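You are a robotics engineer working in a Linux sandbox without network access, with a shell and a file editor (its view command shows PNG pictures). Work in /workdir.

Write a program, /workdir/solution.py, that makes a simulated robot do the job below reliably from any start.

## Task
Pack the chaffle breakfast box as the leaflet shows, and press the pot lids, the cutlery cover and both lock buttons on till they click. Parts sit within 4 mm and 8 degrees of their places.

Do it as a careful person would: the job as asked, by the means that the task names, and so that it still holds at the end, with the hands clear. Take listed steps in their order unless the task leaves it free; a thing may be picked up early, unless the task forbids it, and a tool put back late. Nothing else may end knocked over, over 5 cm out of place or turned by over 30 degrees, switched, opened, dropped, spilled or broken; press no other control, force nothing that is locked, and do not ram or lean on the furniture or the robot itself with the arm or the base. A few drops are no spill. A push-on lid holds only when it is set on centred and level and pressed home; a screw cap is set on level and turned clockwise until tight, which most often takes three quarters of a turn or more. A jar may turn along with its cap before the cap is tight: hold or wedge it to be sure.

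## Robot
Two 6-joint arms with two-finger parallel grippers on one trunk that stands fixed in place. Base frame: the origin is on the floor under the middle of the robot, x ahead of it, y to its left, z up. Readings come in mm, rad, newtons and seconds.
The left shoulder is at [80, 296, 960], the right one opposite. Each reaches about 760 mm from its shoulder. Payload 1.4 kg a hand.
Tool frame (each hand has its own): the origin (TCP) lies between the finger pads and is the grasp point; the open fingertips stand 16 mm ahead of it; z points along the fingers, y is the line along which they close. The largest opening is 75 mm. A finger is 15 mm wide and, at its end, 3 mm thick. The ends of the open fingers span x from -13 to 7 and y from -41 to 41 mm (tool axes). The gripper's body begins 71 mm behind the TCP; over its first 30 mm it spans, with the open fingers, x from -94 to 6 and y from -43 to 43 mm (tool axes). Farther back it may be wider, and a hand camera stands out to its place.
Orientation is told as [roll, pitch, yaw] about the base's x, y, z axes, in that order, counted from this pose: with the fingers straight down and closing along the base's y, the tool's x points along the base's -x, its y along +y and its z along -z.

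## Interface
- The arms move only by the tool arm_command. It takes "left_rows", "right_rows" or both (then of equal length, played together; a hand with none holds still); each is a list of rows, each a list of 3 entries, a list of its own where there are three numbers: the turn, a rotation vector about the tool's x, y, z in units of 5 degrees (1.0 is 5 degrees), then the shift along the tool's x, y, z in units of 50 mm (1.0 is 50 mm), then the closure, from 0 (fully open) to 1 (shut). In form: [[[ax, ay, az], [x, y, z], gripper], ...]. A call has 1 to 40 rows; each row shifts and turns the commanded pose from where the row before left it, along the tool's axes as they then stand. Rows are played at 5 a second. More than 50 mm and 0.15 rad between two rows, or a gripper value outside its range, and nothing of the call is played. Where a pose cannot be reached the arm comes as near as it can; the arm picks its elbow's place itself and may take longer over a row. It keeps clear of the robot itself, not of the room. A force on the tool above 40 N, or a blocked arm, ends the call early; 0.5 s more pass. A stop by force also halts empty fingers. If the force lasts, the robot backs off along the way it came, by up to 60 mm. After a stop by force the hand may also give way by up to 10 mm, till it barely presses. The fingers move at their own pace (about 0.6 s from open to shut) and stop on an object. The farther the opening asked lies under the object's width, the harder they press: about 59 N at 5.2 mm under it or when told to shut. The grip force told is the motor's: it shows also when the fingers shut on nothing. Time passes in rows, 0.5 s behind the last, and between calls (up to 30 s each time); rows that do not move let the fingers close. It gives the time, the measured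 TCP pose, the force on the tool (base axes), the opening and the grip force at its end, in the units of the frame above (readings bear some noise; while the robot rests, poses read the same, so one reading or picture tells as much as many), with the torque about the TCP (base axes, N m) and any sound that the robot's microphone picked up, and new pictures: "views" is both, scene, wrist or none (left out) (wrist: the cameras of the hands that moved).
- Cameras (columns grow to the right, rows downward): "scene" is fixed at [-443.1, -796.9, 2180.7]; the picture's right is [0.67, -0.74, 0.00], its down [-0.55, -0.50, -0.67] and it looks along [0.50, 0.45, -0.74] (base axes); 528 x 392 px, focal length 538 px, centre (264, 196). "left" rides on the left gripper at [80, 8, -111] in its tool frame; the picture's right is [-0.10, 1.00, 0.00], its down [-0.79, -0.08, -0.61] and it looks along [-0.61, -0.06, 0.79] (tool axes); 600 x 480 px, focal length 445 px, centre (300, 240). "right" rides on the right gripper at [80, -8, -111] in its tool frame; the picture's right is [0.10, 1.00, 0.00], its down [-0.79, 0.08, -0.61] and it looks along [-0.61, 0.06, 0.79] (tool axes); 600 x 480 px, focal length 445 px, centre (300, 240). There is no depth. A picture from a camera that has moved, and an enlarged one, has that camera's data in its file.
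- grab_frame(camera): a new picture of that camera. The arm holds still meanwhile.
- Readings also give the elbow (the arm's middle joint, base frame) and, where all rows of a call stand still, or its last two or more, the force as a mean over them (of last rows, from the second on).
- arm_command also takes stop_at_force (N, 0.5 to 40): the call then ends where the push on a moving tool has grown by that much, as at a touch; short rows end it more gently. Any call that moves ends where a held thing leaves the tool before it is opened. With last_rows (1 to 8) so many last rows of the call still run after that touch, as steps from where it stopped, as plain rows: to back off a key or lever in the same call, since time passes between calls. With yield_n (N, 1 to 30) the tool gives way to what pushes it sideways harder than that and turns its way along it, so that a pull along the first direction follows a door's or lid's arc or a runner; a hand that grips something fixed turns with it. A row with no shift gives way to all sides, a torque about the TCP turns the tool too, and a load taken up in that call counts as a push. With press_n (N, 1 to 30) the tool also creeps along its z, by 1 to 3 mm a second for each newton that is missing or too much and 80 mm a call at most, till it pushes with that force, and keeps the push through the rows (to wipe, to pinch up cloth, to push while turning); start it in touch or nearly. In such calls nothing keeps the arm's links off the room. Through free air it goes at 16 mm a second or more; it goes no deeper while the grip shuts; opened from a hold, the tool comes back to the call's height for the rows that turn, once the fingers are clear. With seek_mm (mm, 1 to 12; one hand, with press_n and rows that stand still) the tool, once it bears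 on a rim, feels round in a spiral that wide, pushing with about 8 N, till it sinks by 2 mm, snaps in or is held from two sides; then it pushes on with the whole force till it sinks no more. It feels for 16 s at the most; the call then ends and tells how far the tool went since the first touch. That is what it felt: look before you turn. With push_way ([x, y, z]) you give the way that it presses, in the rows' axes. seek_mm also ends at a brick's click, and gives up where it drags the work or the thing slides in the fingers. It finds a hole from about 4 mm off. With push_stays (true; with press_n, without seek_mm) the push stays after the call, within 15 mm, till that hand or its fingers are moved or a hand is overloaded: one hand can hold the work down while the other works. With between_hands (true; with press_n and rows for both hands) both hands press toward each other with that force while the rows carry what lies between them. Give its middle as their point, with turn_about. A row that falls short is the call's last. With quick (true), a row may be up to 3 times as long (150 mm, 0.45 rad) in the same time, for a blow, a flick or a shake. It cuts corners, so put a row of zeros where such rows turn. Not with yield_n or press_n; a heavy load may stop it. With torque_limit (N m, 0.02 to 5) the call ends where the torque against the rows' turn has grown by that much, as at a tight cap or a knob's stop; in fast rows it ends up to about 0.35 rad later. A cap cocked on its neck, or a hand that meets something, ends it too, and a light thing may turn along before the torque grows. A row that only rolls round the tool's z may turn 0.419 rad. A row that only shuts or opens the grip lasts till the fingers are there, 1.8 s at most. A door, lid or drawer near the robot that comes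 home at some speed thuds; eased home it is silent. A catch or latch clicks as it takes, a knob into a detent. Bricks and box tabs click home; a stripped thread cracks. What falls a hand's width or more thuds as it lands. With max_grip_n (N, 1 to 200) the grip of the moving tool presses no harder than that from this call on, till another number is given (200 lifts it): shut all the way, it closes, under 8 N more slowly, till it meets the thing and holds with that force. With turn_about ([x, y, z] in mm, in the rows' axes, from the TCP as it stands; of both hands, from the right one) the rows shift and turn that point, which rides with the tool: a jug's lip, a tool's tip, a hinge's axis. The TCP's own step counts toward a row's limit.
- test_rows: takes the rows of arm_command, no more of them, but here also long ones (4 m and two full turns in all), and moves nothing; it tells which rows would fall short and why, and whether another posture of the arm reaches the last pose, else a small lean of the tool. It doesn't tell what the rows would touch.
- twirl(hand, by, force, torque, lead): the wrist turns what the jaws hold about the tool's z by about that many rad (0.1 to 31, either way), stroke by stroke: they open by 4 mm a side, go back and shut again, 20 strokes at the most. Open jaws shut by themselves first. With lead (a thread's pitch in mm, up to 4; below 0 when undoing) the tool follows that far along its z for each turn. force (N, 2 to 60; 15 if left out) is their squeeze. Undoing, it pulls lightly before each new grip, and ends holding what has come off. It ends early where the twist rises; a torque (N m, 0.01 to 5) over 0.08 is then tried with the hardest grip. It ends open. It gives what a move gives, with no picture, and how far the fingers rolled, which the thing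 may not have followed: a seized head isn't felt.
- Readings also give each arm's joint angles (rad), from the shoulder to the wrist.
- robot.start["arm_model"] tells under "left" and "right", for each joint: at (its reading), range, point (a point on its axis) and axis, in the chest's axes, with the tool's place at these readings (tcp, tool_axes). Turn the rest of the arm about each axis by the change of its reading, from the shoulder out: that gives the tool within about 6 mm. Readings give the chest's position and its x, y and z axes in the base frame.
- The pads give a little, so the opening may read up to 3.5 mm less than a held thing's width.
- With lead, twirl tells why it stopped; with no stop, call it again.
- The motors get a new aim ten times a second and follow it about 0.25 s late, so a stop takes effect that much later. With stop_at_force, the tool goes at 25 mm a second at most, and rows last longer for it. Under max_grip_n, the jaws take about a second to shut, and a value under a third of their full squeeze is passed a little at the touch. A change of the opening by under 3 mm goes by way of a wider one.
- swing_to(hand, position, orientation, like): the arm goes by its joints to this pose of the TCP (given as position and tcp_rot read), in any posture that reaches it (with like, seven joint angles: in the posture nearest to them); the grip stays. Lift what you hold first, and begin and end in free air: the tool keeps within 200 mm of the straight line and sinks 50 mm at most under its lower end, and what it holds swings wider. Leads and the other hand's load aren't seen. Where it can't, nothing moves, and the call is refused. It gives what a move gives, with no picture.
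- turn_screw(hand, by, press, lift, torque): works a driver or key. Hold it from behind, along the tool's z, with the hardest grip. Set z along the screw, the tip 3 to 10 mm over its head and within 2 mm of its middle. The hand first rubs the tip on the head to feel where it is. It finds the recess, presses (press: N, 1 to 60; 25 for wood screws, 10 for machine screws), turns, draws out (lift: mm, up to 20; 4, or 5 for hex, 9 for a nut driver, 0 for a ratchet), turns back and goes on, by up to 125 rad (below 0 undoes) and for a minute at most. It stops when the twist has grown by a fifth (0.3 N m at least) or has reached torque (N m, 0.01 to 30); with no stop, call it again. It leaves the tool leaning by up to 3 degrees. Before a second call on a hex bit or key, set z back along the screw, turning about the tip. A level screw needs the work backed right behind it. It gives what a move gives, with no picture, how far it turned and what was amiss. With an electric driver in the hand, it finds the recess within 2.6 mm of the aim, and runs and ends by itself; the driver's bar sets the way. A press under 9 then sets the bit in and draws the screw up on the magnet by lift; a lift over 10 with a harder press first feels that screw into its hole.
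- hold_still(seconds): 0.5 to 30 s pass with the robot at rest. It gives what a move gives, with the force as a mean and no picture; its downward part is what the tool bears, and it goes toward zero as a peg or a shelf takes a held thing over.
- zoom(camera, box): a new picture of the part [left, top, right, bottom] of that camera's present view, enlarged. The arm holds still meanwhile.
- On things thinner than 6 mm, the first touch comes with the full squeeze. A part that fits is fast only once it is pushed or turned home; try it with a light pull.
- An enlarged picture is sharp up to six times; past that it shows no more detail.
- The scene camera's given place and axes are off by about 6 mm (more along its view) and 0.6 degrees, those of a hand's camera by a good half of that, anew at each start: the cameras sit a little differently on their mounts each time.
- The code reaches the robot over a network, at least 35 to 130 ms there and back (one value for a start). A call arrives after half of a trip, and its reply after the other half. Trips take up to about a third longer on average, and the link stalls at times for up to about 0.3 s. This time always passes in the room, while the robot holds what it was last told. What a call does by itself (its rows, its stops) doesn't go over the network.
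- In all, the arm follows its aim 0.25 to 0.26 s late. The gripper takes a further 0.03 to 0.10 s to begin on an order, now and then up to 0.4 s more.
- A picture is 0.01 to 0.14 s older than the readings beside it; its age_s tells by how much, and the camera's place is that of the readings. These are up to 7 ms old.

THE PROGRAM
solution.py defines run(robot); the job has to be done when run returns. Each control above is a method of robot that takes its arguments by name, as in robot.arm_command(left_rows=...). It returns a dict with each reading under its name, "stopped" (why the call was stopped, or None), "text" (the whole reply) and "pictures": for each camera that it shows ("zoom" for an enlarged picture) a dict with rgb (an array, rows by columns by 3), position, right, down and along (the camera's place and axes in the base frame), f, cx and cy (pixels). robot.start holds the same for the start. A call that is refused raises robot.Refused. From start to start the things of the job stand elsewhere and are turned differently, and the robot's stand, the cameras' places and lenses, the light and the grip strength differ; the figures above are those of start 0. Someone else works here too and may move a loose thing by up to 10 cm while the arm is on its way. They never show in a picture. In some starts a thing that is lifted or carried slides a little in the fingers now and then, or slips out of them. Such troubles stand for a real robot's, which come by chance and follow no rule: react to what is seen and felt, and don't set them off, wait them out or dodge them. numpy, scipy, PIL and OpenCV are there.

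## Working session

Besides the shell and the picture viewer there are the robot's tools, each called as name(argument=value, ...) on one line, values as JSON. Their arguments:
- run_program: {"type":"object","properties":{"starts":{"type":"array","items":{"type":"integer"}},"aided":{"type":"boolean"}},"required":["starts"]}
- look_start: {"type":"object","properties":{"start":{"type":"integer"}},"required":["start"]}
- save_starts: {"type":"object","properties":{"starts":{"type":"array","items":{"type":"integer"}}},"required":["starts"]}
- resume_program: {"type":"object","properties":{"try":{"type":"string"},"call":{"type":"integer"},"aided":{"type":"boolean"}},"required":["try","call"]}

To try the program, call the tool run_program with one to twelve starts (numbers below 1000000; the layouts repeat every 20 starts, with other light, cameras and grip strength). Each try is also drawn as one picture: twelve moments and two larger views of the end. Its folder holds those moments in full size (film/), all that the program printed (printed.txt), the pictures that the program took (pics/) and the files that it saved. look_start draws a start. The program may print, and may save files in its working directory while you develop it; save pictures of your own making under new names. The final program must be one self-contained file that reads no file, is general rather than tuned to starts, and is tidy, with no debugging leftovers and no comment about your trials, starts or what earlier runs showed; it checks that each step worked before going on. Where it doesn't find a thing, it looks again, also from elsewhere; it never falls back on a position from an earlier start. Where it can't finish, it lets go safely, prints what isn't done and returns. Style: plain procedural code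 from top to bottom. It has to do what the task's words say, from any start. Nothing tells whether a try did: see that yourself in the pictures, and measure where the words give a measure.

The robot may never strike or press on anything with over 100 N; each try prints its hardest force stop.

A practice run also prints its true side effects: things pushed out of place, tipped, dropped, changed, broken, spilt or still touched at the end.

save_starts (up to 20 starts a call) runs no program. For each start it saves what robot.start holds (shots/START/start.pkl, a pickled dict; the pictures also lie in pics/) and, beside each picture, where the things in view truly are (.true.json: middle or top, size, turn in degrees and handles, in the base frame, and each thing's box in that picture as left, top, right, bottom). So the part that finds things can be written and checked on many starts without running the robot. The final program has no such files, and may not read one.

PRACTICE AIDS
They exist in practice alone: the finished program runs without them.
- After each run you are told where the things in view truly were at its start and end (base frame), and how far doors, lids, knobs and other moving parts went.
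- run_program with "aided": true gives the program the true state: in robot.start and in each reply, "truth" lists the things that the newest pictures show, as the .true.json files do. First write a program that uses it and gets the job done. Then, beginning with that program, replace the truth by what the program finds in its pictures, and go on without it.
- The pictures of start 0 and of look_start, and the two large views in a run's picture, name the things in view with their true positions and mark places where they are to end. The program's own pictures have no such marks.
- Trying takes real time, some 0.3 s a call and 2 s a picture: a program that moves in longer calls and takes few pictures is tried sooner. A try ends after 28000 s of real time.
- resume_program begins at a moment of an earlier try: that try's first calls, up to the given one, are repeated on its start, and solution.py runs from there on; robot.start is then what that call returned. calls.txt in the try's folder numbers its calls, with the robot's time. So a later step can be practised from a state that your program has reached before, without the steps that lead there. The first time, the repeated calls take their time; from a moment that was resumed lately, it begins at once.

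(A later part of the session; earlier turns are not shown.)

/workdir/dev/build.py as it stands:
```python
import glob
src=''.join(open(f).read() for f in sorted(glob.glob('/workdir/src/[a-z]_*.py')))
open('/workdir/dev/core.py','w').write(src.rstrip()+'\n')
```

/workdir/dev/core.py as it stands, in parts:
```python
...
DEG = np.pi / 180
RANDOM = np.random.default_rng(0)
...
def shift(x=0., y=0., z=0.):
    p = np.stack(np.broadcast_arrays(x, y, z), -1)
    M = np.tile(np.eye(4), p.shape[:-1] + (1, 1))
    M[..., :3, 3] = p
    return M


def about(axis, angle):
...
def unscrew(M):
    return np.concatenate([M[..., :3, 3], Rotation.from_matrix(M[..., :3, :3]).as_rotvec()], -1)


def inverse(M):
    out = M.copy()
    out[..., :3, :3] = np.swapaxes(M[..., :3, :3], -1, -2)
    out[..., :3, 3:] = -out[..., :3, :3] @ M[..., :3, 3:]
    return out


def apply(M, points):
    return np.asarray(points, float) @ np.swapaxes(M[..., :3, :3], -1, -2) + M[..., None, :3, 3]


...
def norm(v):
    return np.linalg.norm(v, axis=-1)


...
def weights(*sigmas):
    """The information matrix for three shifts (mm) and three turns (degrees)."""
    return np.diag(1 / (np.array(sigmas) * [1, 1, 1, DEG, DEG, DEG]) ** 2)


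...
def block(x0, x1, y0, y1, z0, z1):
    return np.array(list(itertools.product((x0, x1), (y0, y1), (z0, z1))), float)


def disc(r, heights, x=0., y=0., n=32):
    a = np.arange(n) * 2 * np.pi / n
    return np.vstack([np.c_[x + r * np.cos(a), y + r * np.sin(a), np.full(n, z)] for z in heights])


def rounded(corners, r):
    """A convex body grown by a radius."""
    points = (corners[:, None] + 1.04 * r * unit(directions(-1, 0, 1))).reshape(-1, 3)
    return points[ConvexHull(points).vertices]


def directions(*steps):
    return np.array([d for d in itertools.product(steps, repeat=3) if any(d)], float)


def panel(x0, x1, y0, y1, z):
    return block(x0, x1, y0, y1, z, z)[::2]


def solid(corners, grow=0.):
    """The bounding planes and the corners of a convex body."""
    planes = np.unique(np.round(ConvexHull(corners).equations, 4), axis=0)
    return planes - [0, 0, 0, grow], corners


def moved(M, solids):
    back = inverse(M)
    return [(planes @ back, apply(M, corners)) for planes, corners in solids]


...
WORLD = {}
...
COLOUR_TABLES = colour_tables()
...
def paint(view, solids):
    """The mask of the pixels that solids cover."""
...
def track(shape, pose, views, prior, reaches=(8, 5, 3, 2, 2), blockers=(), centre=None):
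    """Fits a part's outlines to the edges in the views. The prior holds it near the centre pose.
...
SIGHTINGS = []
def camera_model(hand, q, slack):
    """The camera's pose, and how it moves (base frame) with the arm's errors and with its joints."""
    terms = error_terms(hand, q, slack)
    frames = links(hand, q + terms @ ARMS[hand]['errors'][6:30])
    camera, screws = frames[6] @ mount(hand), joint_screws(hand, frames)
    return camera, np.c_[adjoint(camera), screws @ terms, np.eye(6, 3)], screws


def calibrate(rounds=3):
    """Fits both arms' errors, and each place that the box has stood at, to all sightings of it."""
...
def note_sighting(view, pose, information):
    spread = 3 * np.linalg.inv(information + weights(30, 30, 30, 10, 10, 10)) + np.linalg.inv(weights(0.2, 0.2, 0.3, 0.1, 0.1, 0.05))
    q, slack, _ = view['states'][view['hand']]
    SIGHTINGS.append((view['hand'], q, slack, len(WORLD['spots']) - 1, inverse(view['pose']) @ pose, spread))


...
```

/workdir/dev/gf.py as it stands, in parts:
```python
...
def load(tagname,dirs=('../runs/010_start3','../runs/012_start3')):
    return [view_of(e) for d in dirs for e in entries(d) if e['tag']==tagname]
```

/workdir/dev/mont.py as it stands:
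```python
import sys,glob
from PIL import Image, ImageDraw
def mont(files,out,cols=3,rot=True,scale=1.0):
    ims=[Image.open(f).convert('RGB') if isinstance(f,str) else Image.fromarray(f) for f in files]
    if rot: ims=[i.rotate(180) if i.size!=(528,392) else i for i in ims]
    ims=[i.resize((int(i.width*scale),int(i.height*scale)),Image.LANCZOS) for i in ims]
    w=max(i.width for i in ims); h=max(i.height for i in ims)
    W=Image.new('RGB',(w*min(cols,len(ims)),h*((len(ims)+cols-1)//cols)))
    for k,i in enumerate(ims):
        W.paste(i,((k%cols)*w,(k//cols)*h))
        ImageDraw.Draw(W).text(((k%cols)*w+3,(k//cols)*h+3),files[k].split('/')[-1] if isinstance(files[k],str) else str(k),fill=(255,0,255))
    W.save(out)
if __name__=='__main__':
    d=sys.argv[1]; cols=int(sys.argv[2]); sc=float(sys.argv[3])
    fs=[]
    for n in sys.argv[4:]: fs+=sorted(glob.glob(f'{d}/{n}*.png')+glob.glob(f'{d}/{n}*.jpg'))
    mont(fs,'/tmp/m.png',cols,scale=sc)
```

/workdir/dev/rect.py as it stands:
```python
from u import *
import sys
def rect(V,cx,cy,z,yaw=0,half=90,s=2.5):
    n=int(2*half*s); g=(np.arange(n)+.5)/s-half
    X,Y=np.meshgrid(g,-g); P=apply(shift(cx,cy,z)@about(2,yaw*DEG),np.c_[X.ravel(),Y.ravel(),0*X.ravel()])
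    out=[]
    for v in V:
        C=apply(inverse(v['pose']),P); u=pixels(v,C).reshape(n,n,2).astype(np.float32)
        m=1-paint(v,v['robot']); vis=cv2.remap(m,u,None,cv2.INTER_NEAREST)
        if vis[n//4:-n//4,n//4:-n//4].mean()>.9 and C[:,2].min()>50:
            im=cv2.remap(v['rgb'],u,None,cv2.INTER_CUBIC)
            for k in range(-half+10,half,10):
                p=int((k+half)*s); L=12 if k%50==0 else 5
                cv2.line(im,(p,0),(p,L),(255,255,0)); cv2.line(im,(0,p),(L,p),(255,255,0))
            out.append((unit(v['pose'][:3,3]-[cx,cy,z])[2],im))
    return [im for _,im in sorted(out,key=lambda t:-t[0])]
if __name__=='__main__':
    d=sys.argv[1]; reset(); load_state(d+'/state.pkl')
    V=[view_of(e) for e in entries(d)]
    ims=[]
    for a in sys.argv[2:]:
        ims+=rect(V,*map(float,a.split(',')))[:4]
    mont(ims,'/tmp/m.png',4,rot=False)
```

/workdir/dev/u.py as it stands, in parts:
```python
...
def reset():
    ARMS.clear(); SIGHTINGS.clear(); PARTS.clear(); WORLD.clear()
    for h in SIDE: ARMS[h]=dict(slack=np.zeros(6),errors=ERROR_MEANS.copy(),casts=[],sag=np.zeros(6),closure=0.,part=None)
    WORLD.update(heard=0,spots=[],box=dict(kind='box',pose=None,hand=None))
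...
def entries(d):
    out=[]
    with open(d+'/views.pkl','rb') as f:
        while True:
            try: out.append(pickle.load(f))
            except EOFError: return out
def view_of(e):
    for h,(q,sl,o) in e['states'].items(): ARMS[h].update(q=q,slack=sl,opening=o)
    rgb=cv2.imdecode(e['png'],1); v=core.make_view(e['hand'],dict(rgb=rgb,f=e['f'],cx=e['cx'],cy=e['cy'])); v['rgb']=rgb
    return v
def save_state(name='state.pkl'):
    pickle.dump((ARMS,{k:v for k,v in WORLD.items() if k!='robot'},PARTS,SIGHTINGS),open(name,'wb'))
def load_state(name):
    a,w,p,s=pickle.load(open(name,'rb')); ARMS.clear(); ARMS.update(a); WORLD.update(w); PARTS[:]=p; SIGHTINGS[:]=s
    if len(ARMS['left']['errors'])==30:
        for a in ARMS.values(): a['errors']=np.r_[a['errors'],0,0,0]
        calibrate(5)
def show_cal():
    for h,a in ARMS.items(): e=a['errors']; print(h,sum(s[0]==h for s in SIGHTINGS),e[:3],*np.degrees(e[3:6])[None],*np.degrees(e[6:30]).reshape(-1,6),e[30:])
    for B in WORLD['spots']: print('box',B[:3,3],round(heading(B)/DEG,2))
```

View /tmp/m.png

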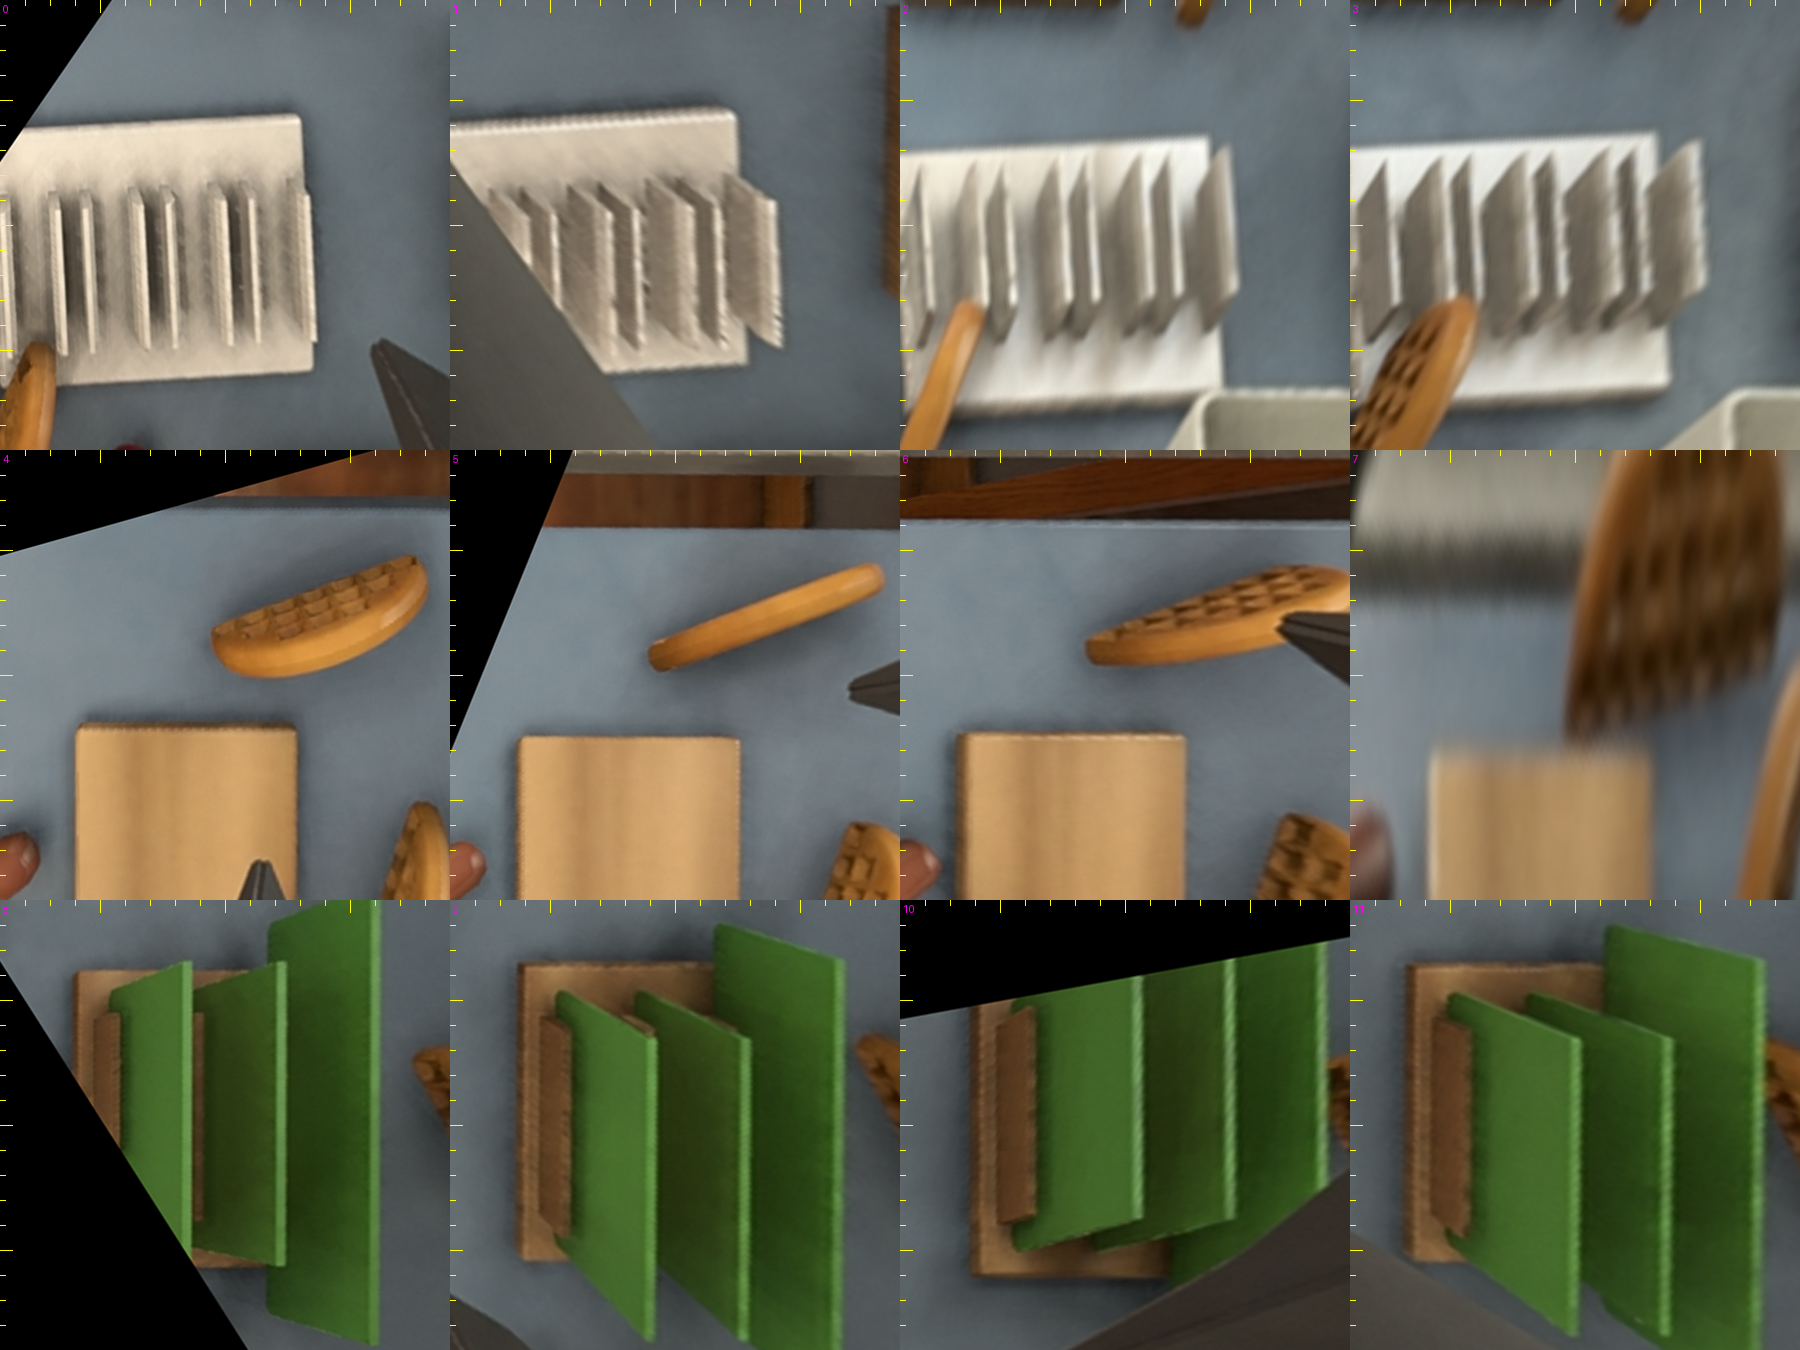

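```bash
cd /workdir && cat > src/b_models.py <<'EOF'

# ---------------------------------------------------------------- what the parts look like

# Hue (degrees) and strength are measured from the table's own colour; brightness is on a log scale.
COLOURS = {      # hue from, to; strength from, to; brightness from
    'table': (-360, 720, -1, 0.085, 3.9), 'white': (5, 110, 0.115, 0.45, 4.5), 'green': (85, 135, 0.4, 9, 0),
    'teal': (150, 190, 0.3, 9, 0), 'blue': (190, 235, 0.3, 9, 0), 'pale blue': (180, 250, 0.09, 0.4, 4.3),
    'yellow': (66, 90, 0.9, 9, 0), 'orange': (42, 66, 1.1, 9, 0), 'golden': (48, 68, 0.8, 1.4, 0),
    'brown': (22, 44, 0.5, 1.15, 0), 'red': (-8, 20, 0.6, 9, 0), 'wood': (40, 62, 0.5, 0.9, 0)}


def kind(colour, pieces, lines=(), **more):
    """A part of convex pieces that stands on its origin; lines are further edges to be seen on it."""
    hull = np.vstack(pieces)
    size = np.ptp(hull, axis=0)
    few = hull[np.unique((hull @ (directions(-3, -1, 0, 1, 3) / size).T).argmax(0))]
    cloud = np.vstack([few] + [(few + np.roll(few, k, 0)) / 2 for k in (1, 3)])
    return {'colour': colour, 'solids': [solid(corners, -0.3) for corners in pieces], 'hull': few, 'cloud': cloud,
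            'outlines': [(corners, colour) for corners in pieces] + [(corners, None) for corners in lines],
            'size': size, 'middle': (hull.min(0) + hull.max(0)) / 2, **more}


def tub(a, b, r, heights):
    return np.vstack([disc(r, heights, n=12) + [x, y, 0] for x in (a - r, r - a) for y in (b - r, r - b)])


def slot(x, y, length, gap, thick, top, foot=3.):
    """Two ribs with chamfered tops, running along x."""
    section = [(0, foot), (thick, foot), (thick, top), (thick - 0.4, top), (0, top - 3.7)]
    return [np.array([(x + e * length / 2, y + s * (gap / 2 + v), z) for e in (1, -1) for v, z in section]) for s in (1, -1)]


def turned(profile, n=32):
    """A round body from pairs of radius and height."""
    return np.vstack([disc(r, (z,), n=n) for r, z in profile])


FLOOR, RIM = 3., 61.5
CHAFFLE_ROWS, SAUSAGE_ROWS, DIVIDER_ROWS = (26, -2.05, -30.15, -58.25), (-27.8, -62.3), (48.3, -5)
RINGS, PINS = (29.8, 82.1), (-123.9, 123.9)


def box_kind():
    a, b, wall = 111.5, 83.1, 2.5
    ribs = [rib for y in CHAFFLE_ROWS for rib in slot(-55.5, y, 50.4, 15.6, 2.4, 18)]
    ribs += [rib for y in SAUSAGE_ROWS for rib in slot(55.5, y, 40.2, 22.6, 2.4, 11.9)]
    for s, y in zip((-1, 1), DIVIDER_ROWS):
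        ribs += slot(s * 17.1, y, 18, 4.3, 2.6, 17.4) + slot(s * (a - wall - 3.1), y, 6.2, 4.3, 2.6, 55)
        ribs += [rib[:, [1, 0, 2]] for rib in slot(s * (b - wall - 3.1), 0, 6.2, 4.3, 2.6, 55)]
    tabs = [rounded(block(s * (a - 1), s * 133.65, -12.5, 12.5, 54.6, 60.1), 1.2) for s in (1, -1)]
    pins = [turned([(3, RIM), (3, 74), (1.4, 76.8)], 12) + [x, 0, 0] for x in PINS]
    rings = [disc(23.4, (FLOOR, 10.1), x, 38.5) for x in RINGS]
    walls = [block(-a + 2, a - 2, s * (b - wall), s * (b - 0.2), 0.5, RIM - 0.3) for s in (1, -1)]
    walls += [block(s * (a - wall), s * (a - 0.2), -b + 2, b - 2, 0.5, RIM - 0.3) for s in (1, -1)]
    shell = np.vstack([tub(a - k, b - k, 5.5 - k, (z,)) for k, z in ((1.9, 0), (0.6, 0.6), (0, 1.9), (0, 60.2), (0.4, 61.1), (1.3, RIM))])
    outlines = [(shell, 'white'), (tub(a - 2.15, b - 2.15, 4, (RIM - 0.4,)), None)]
    outlines += list(zip(rings + tabs, ('orange', 'pale blue', 'white', 'white'))) + [(c, None) for c in pins + ribs]
    return kind('white', walls + ribs + tabs + pins + [block(-a + 2, a - 2, -b + 2, b - 2, 0.5, FLOOR - 0.5)],
                outlines=outlines, hull=block(-a, a, -b, b, 0, RIM), also=('orange', 'pale blue'))


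def divider_kind(length):
    return kind('green', [np.vstack([block(-length / 2, length / 2, -1.5, 1.5, 3, 54), block(3 - length / 2, length / 2 - 3, -1.5, 1.5, 0, 0)])])


def chaffle_kind():
    a = np.linspace(0, np.pi, 17)
    return kind('golden', [np.vstack([np.c_[r * np.cos(a), np.full(17, y), r * np.sin(a)]
                                      for r, y in ((44.3, -6.45), (46.6, -2.8), (46.6, 2.8), (44.3, 6.45))])])


def sausage_kind():
    profile = [(r, s * x) for s in (1, -1) for r, x in ((9.9, 37.5), (7.5, 44), (2.9, 46.3))]
    return kind('brown', [turned(profile, 16)[:, ::-1] + [0, 0, 9.7]])


def lid_kind():
    tabs = [block(s * 110.7, s * 134.4, -13.7, 13.7, 0, 4.9) for s in (1, -1)]
    plate, tray = block(-111.2, 111.2, -82.9, 82.9, 0, 4.2), block(-78.1, 78.1, -24.9, 24.9, 4.2, 16.7)
    walls = [block(-78.1, 78.1, y - 1.35, y + 1.35, 4.2, 16.7) for y in (-23.55, 0, 23.55)]
    walls += [block(s * 75.4, s * 78.1, -24.9, 24.9, 4.2, 16.7) for s in (1, -1)]
    lines = [tray, tray[1::2]] + [disc(4.1, (4.9,), x) for x in PINS] + [panel(-75.4, 75.4, s * 1.35, s * 22.2, 16.7) for s in (1, -1)]
    return kind('teal', [plate] + tabs + walls, outlines=[(c, 'teal') for c in [plate] + tabs] + [(c, None) for c in lines])


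def cutlery_kind(colour, head):
    return kind(colour, [rounded(block(-69.5, 19.5, -3.9, 3.9, 1.5, 7.5), 1.5), block(20, 37, -3.2, 3.2, 0.3, 4), head])


def rack_kind():
    ribs = [rib for y in (-48, -16, 16, 48) for rib in slot(0, y, 60, 16, 2.5, 22, 6)]
    base = block(-50, 50, -64, 64, 0, 6)
    return kind('white', [base] + ribs, outlines=[(base, 'white')] + [(rib, None) for rib in ribs])


def stand_kind():
    return kind('wood', [block(-60, 60, -48, 48, 0, 8)] + [rib for y in (-32, 0, 32) for rib in slot(0, y, 83, 4, 4, 24, 8)])


KINDS = {
    'box': box_kind(), 'rack': rack_kind(), 'stand': stand_kind(),
    'board': kind('wood', [block(-55, 55, -44, 44, 0, 9)]),
    'long divider': divider_kind(157), 'short divider': divider_kind(103),
    'sausage': sausage_kind(), 'chaffle': chaffle_kind(), 'lid': lid_kind(),
    'ice pack': kind('blue', [rounded(block(-41.7, 41.7, -7.2, 7.2, 4.3, 48.7), 4.3)]),
    'syrup pot': kind('orange', [disc(19.2, (0, 37.6))], [disc(17.7, (37.6,))], also=('brown',)),
    'cheese pot': kind('pale blue', [disc(19.2, (0, 37.6))], [disc(17.7, (37.6,))], also=('white',)),
    'pot lid': kind('green', [turned([(22.7, 0), (22.7, 8.8), (22.1, 10.5)])]),
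    'button': kind('red', [turned([(10, 0), (10, 12.4), (9.55, 14.3)], 24)]),
    'fork': cutlery_kind('yellow', block(35.3, 71, -9, 9, 0.5, 3.5)),
    'spoon': cutlery_kind('orange', disc(1, (1.5, 4.5)) * [18, 9, 1] + [53, 0, 0]),
    'cover': kind('white', [block(-82.4, 82.4, -28.8, 28.8, 0, 11.3)])}

EOF
cd dev && python3 build.py && cat >> u.py <<'EOF'
def recal(d,verbose=False):
    """redo calibration from recorded views with the present code"""
    reset(); load_state(d+'/state.pkl'); E=entries(d); old=list(SIGHTINGS); SIGHTINGS.clear()
    for e in E:
        if e['tag'] not in('find','cal'): continue
        m=[s for s in old if s[0]==e['hand'] and norm(s[1]-e['states'][e['hand']][0])<1e-6]
        if not m: continue
        v=view_of(e); v['slop']=0*v['slop']
        fit=track(KINDS['box'],v['pose']@m[0][4],[v],weights(10,10,10,2,2,2),(4,3,2,2,2))
        note_sighting(v,*fit[:2]); SIGHTINGS[-1]=SIGHTINGS[-1][:3]+(m[0][3],)+SIGHTINGS[-1][4:]
        if verbose: print(e['hand'],round(fit[2],2),fit[3])
    calibrate(6)
    return E
def residuals():
    R=[]
    for hand,q,slack,k,seen,spread in SIGHTINGS:
        miss=unscrew(inverse(WORLD['spots'][k])@camera_model(hand,q,slack)[0]@seen); R.append(np.r_[miss[:3],np.degrees(miss[3:])])
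    return np.array(R)
EOF
cat > t4.py <<'EOF'
from u import *
import sys
for d in sys.argv[1:]:
    recal(d); R=residuals(); print(d,len(R),len(WORLD['spots']),np.sqrt((R**2).mean(0)),R.mean(0)); 
    if len(sys.argv)<4: show_cal()
    save_state(d+'/state2.pkl')
EOF
time python3 t4.py ../runs/009_start{3,9,17} ../runs/013_start*
```

```text
../runs/009_start3 18 1 [0.72 0.96 0.86 0.23 0.28 0.19] [ 0.19 -0.19  0.19 -0.09 -0.01  0.01]
../runs/009_start9 18 1 [0.6  0.63 0.67 0.26 0.21 0.19] [ 0.04 -0.21  0.13 -0.15 -0.02  0.01]
../runs/009_start17 18 1 [0.93 0.71 0.75 0.32 0.17 0.16] [-0.06  0.19  0.09  0.15  0.02  0.  ]
../runs/013_start0 18 1 [0.76 0.6  0.65 0.17 0.17 0.17] [ 0.   -0.05  0.01 -0.09  0.01  0.01]
../runs/013_start1 18 1 [0.66 0.55 0.53 0.25 0.16 0.18] [ 0.09 -0.11  0.11 -0.11 -0.01  0.01]
../runs/013_start10 18 1 [0.67 0.52 0.73 0.16 0.19 0.22] [ 0.12 -0.12  0.08 -0.08 -0.03  0.01]
../runs/013_start2 18 1 [0.7  0.65 0.62 0.15 0.17 0.23] [ 0.03 -0.04  0.04 -0.08  0.02  0.04]
../runs/013_start4 18 1 [0.59 0.67 0.58 0.17 0.18 0.16] [ 0.01  0.01 -0.02 -0.11  0.01  0.04]
../runs/013_start5 18 1 [0.77 0.8  0.73 0.21 0.2  0.16] [-0.06 -0.13  0.08 -0.1  -0.    0.01]
../runs/013_start6 18 1 [0.78 0.82 0.59 0.25 0.23 0.24] [ 0.03 -0.07  0.12 -0.13 -0.02  0.04]
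../runs/013_start7 18 1 [0.55 0.59 0.5  0.14 0.16 0.18] [ 0.05  0.04  0.03 -0.05  0.01  0.03]
../runs/013_start8 18 1 [0.7  0.67 0.74 0.18 0.19 0.19] [ 0.17 -0.05  0.12 -0.07  0.03  0.03]
real	0m39.649s
user	0m36.872s
sys	0m1.493s
```

```bash
cd /workdir/dev && sed -i 's#state.pkl#state2.pkl#' rect.py && python3 t4.py ../runs/013_start4 && python3 rect.py ../runs/013_start4 435,230,746 425,385,749 
```

```text
../runs/013_start4 18 1 [0.59 0.67 0.58 0.17 0.18 0.16] [ 0.01  0.01 -0.02 -0.11  0.01  0.04]
left 9 [-3.24  0.43  5.72] [-0.02  0.23  0.3 ] [-0.36  0.17 -0.04  3.48  0.35  0.42] [ 0.    0.01  0.02  0.19 -0.03  0.  ] [-0.1   0.01 -0.   -0.01 -0.05 -0.06] [ 0.    0.   -0.    0.11  0.03  0.  ] [ 2.53 -1.74 -1.28]
right 9 [3.68 3.47 1.55] [-0.06 -0.22 -0.34] [-0.25 -0.05 -0.    1.62 -0.09 -1.67] [ 0.    0.01 -0.01  0.22 -0.01 -0.  ] [-0.09  0.01  0.02 -0.   -0.06 -0.04] [ 0.   -0.   -0.    0.03  0.15 -0.  ] [-2.56  1.74 -2.25]
box [549.26   9.87 740.1 ] -89.92
```

View /tmp/m.png

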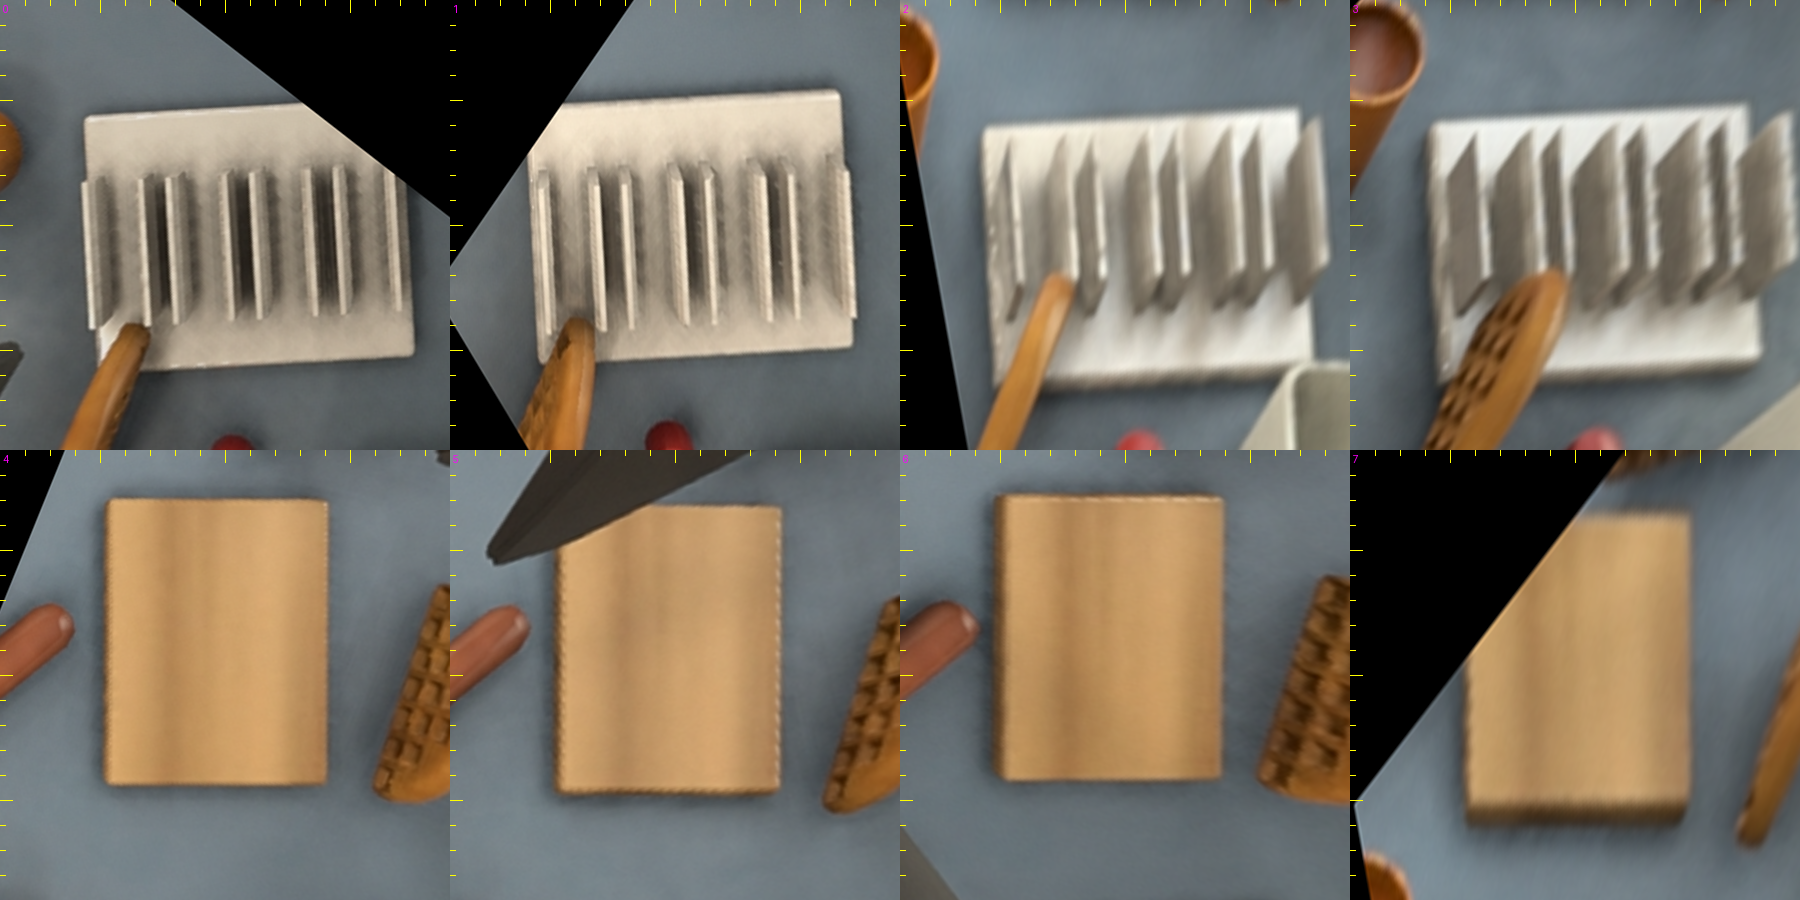

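```bash
cd /workdir && sed -i 's/block(-50, 50, -64, 64, 0, 6)/block(-50.5, 50.5, -63, 63, 0, 6)/; s/block(-55, 55, -44, 44, 0, 9)/block(-57, 57, -44, 44, 0, 9)/' src/b_models.py && cd dev && python3 build.py && cat >> u.py <<'EOF'
NAMES={'breakfast box':'box','chaffle half':'chaffle','sausage link':'sausage','cream cheese pot':'cheese pot','breakfast box lid':'lid','travel fork':'fork','travel spoon':'spoon','lock button':'button','cutlery cover':'cover'}
def truth_of(E):
    T=[]
    for e in E:
        for t in e['truth'] or []:
            T=[o for o in T if not(o['name']==t['name'] and norm(np.array(o['centre'])-t['centre'])<12)]+[t]
    return T
def truth_poses(T,box=None):
    b=[t for t in T if t['name']=='breakfast box'][-1]
    G=(WORLD['box']['pose'] if box is None else box)@inverse(shift(*b['centre'][:2],740)@about(2,b['yaw']*DEG))
    G=shift(*(apply(G,[b['centre']])[0,:2]-b['centre'][:2]),0)
    return [(NAMES.get(t['name'],t['name']),G@shift(*t['centre'])@about(2,t['yaw']*DEG)@shift(*-KINDS[NAMES.get(t['name'],t['name'])]['middle']),t) for t in T if NAMES.get(t['name'],t['name']) in KINDS]
RUNS=sorted(__import__('glob').glob('/workdir/runs/009_start*')+__import__('glob').glob('/workdir/runs/013_start*'))
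EOF
cat > col2.py <<'EOF'
from u import *
import collections
S=collections.defaultdict(list)
for d in RUNS:
    reset(); load_state(d+'/state2.pkl'); E=entries(d); TP=truth_poses(truth_of(E))
    for e in E:
        if e['tag']!='survey': continue
        v=view_of(e); rob=cv2.dilate(paint(v,v['robot']),np.ones((9,9)))
        M=[paint(v,moved(P,KINDS[k]['solids'])) for k,P,t in TP]; tot=sum(cv2.dilate(m,np.ones((9,9))).astype(int) for m in M)
        for (k,P,t),m in zip(TP,M):
            if t.get('tilt',0)>3: continue
            m=(cv2.erode(m,np.ones((7,7)))>0)&(rob==0)&(tot==1)
            c=v['codes'][m]
            if len(c)>20: S[k].append((d,c[RANDOM.integers(len(c),size=min(300,len(c)))]))
pickle.dump(dict(S),open('/tmp/cols.pkl','wb'))
EOF
python3 col2.py; cat > col3.py <<'EOF'
from u import *
S=pickle.load(open('/tmp/cols.pkl','rb'))
def hsl(c):
    k=c%16; j=c//16%192; i=c//16//192; a=(i-96)/48; b=(j-120)/48
    return (np.arctan2(-b,a)/DEG+60)%360-60,np.hypot(a,b),3+k/6
for k,L in S.items():
    c=np.concatenate([x for _,x in L]); h,s,l=hsl(c); p=[3,10,50,90,97]
    print('%14s'%k,np.percentile(h,p).round(),np.percentile(s,p),np.percentile(l,p),' '.join(f'{n}:{COLOUR_TABLES[n][c].mean():.2f}' for n in COLOURS if COLOUR_TABLES[n][c].mean()>.05), '| worst start %.2f'%min(COLOUR_TABLES[KINDS[k]['colour']][np.concatenate([x for e,x in L if e==d])].mean() for d in set(e for e,_ in L)))
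EOF
python3 col3.py
```

```text
       sausage [15. 27. 32. 35. 37.] [0.13 0.48 0.69 0.78 0.81] [3.83 4.17 4.5  4.83 5.  ] brown:0.89 | worst start 0.59
           box [47. 49. 53. 58. 61.] [0.15 0.16 0.21 0.24 0.27] [4.33 4.67 5.   5.33 5.33] white:0.92 | worst start 0.87
  long divider [102. 107. 111. 114. 115.] [0.35 0.68 0.94 1.02 1.06] [3.67 3.83 4.17 4.5  4.67] green:0.96 | worst start 0.86
 short divider [ 53.  78. 108. 111. 113.] [0.53 0.64 0.88 1.   1.03] [3.67 3.83 4.17 4.5  4.67] green:0.88 wood:0.05 | worst start 0.77
      ice pack [203. 205. 208. 214. 217.] [0.25 0.36 0.55 0.62 0.64] [4.   4.17 4.5  5.   5.17] blue:0.95 pale blue:0.13 | worst start 0.87
       chaffle [39. 52. 57. 60. 62.] [0.24 0.66 0.91 1.04 1.1 ] [3.83 4.   4.5  5.   5.  ] orange:0.06 golden:0.78 wood:0.39 | worst start 0.64
    cheese pot [ 50.  53. 194. 211. 217.] [0.03 0.06 0.14 0.23 0.23] [4.33 4.5  5.   5.5  5.5 ] table:0.19 white:0.37 pale blue:0.39 | worst start 0.15
     syrup pot [23. 30. 54. 60. 62.] [0.23 0.39 1.09 1.33 1.55] [3.83 4.   4.33 4.83 5.  ] white:0.10 orange:0.46 golden:0.65 brown:0.06 wood:0.11 | worst start 0.30
           lid [166. 168. 171. 173. 173.] [0.47 0.58 0.72 0.86 0.95] [3.67 3.83 4.33 4.5  4.67] teal:0.99 | worst start 0.97
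          fork [61. 70. 77. 80. 80.] [0.14 0.59 1.21 1.59 1.65] [4.33 4.5  4.83 5.   5.  ] yellow:0.78 | worst start 0.58
         spoon [21. 30. 48. 56. 57.] [0.09 0.43 1.03 1.32 1.39] [4.33 4.5  4.67 4.83 5.  ] orange:0.40 golden:0.46 brown:0.20 wood:0.12 | worst start 0.20
       pot lid [109. 110. 112. 114. 117.] [0.39 0.56 0.81 0.9  0.92] [4.33 4.5  4.67 4.83 5.  ] green:0.97 | worst start 0.88
         cover [49. 49. 49. 53. 53.] [0.18 0.19 0.22 0.22 0.22] [5.   5.17 5.33 5.5  5.5 ] white:0.99 | worst start 0.99
```

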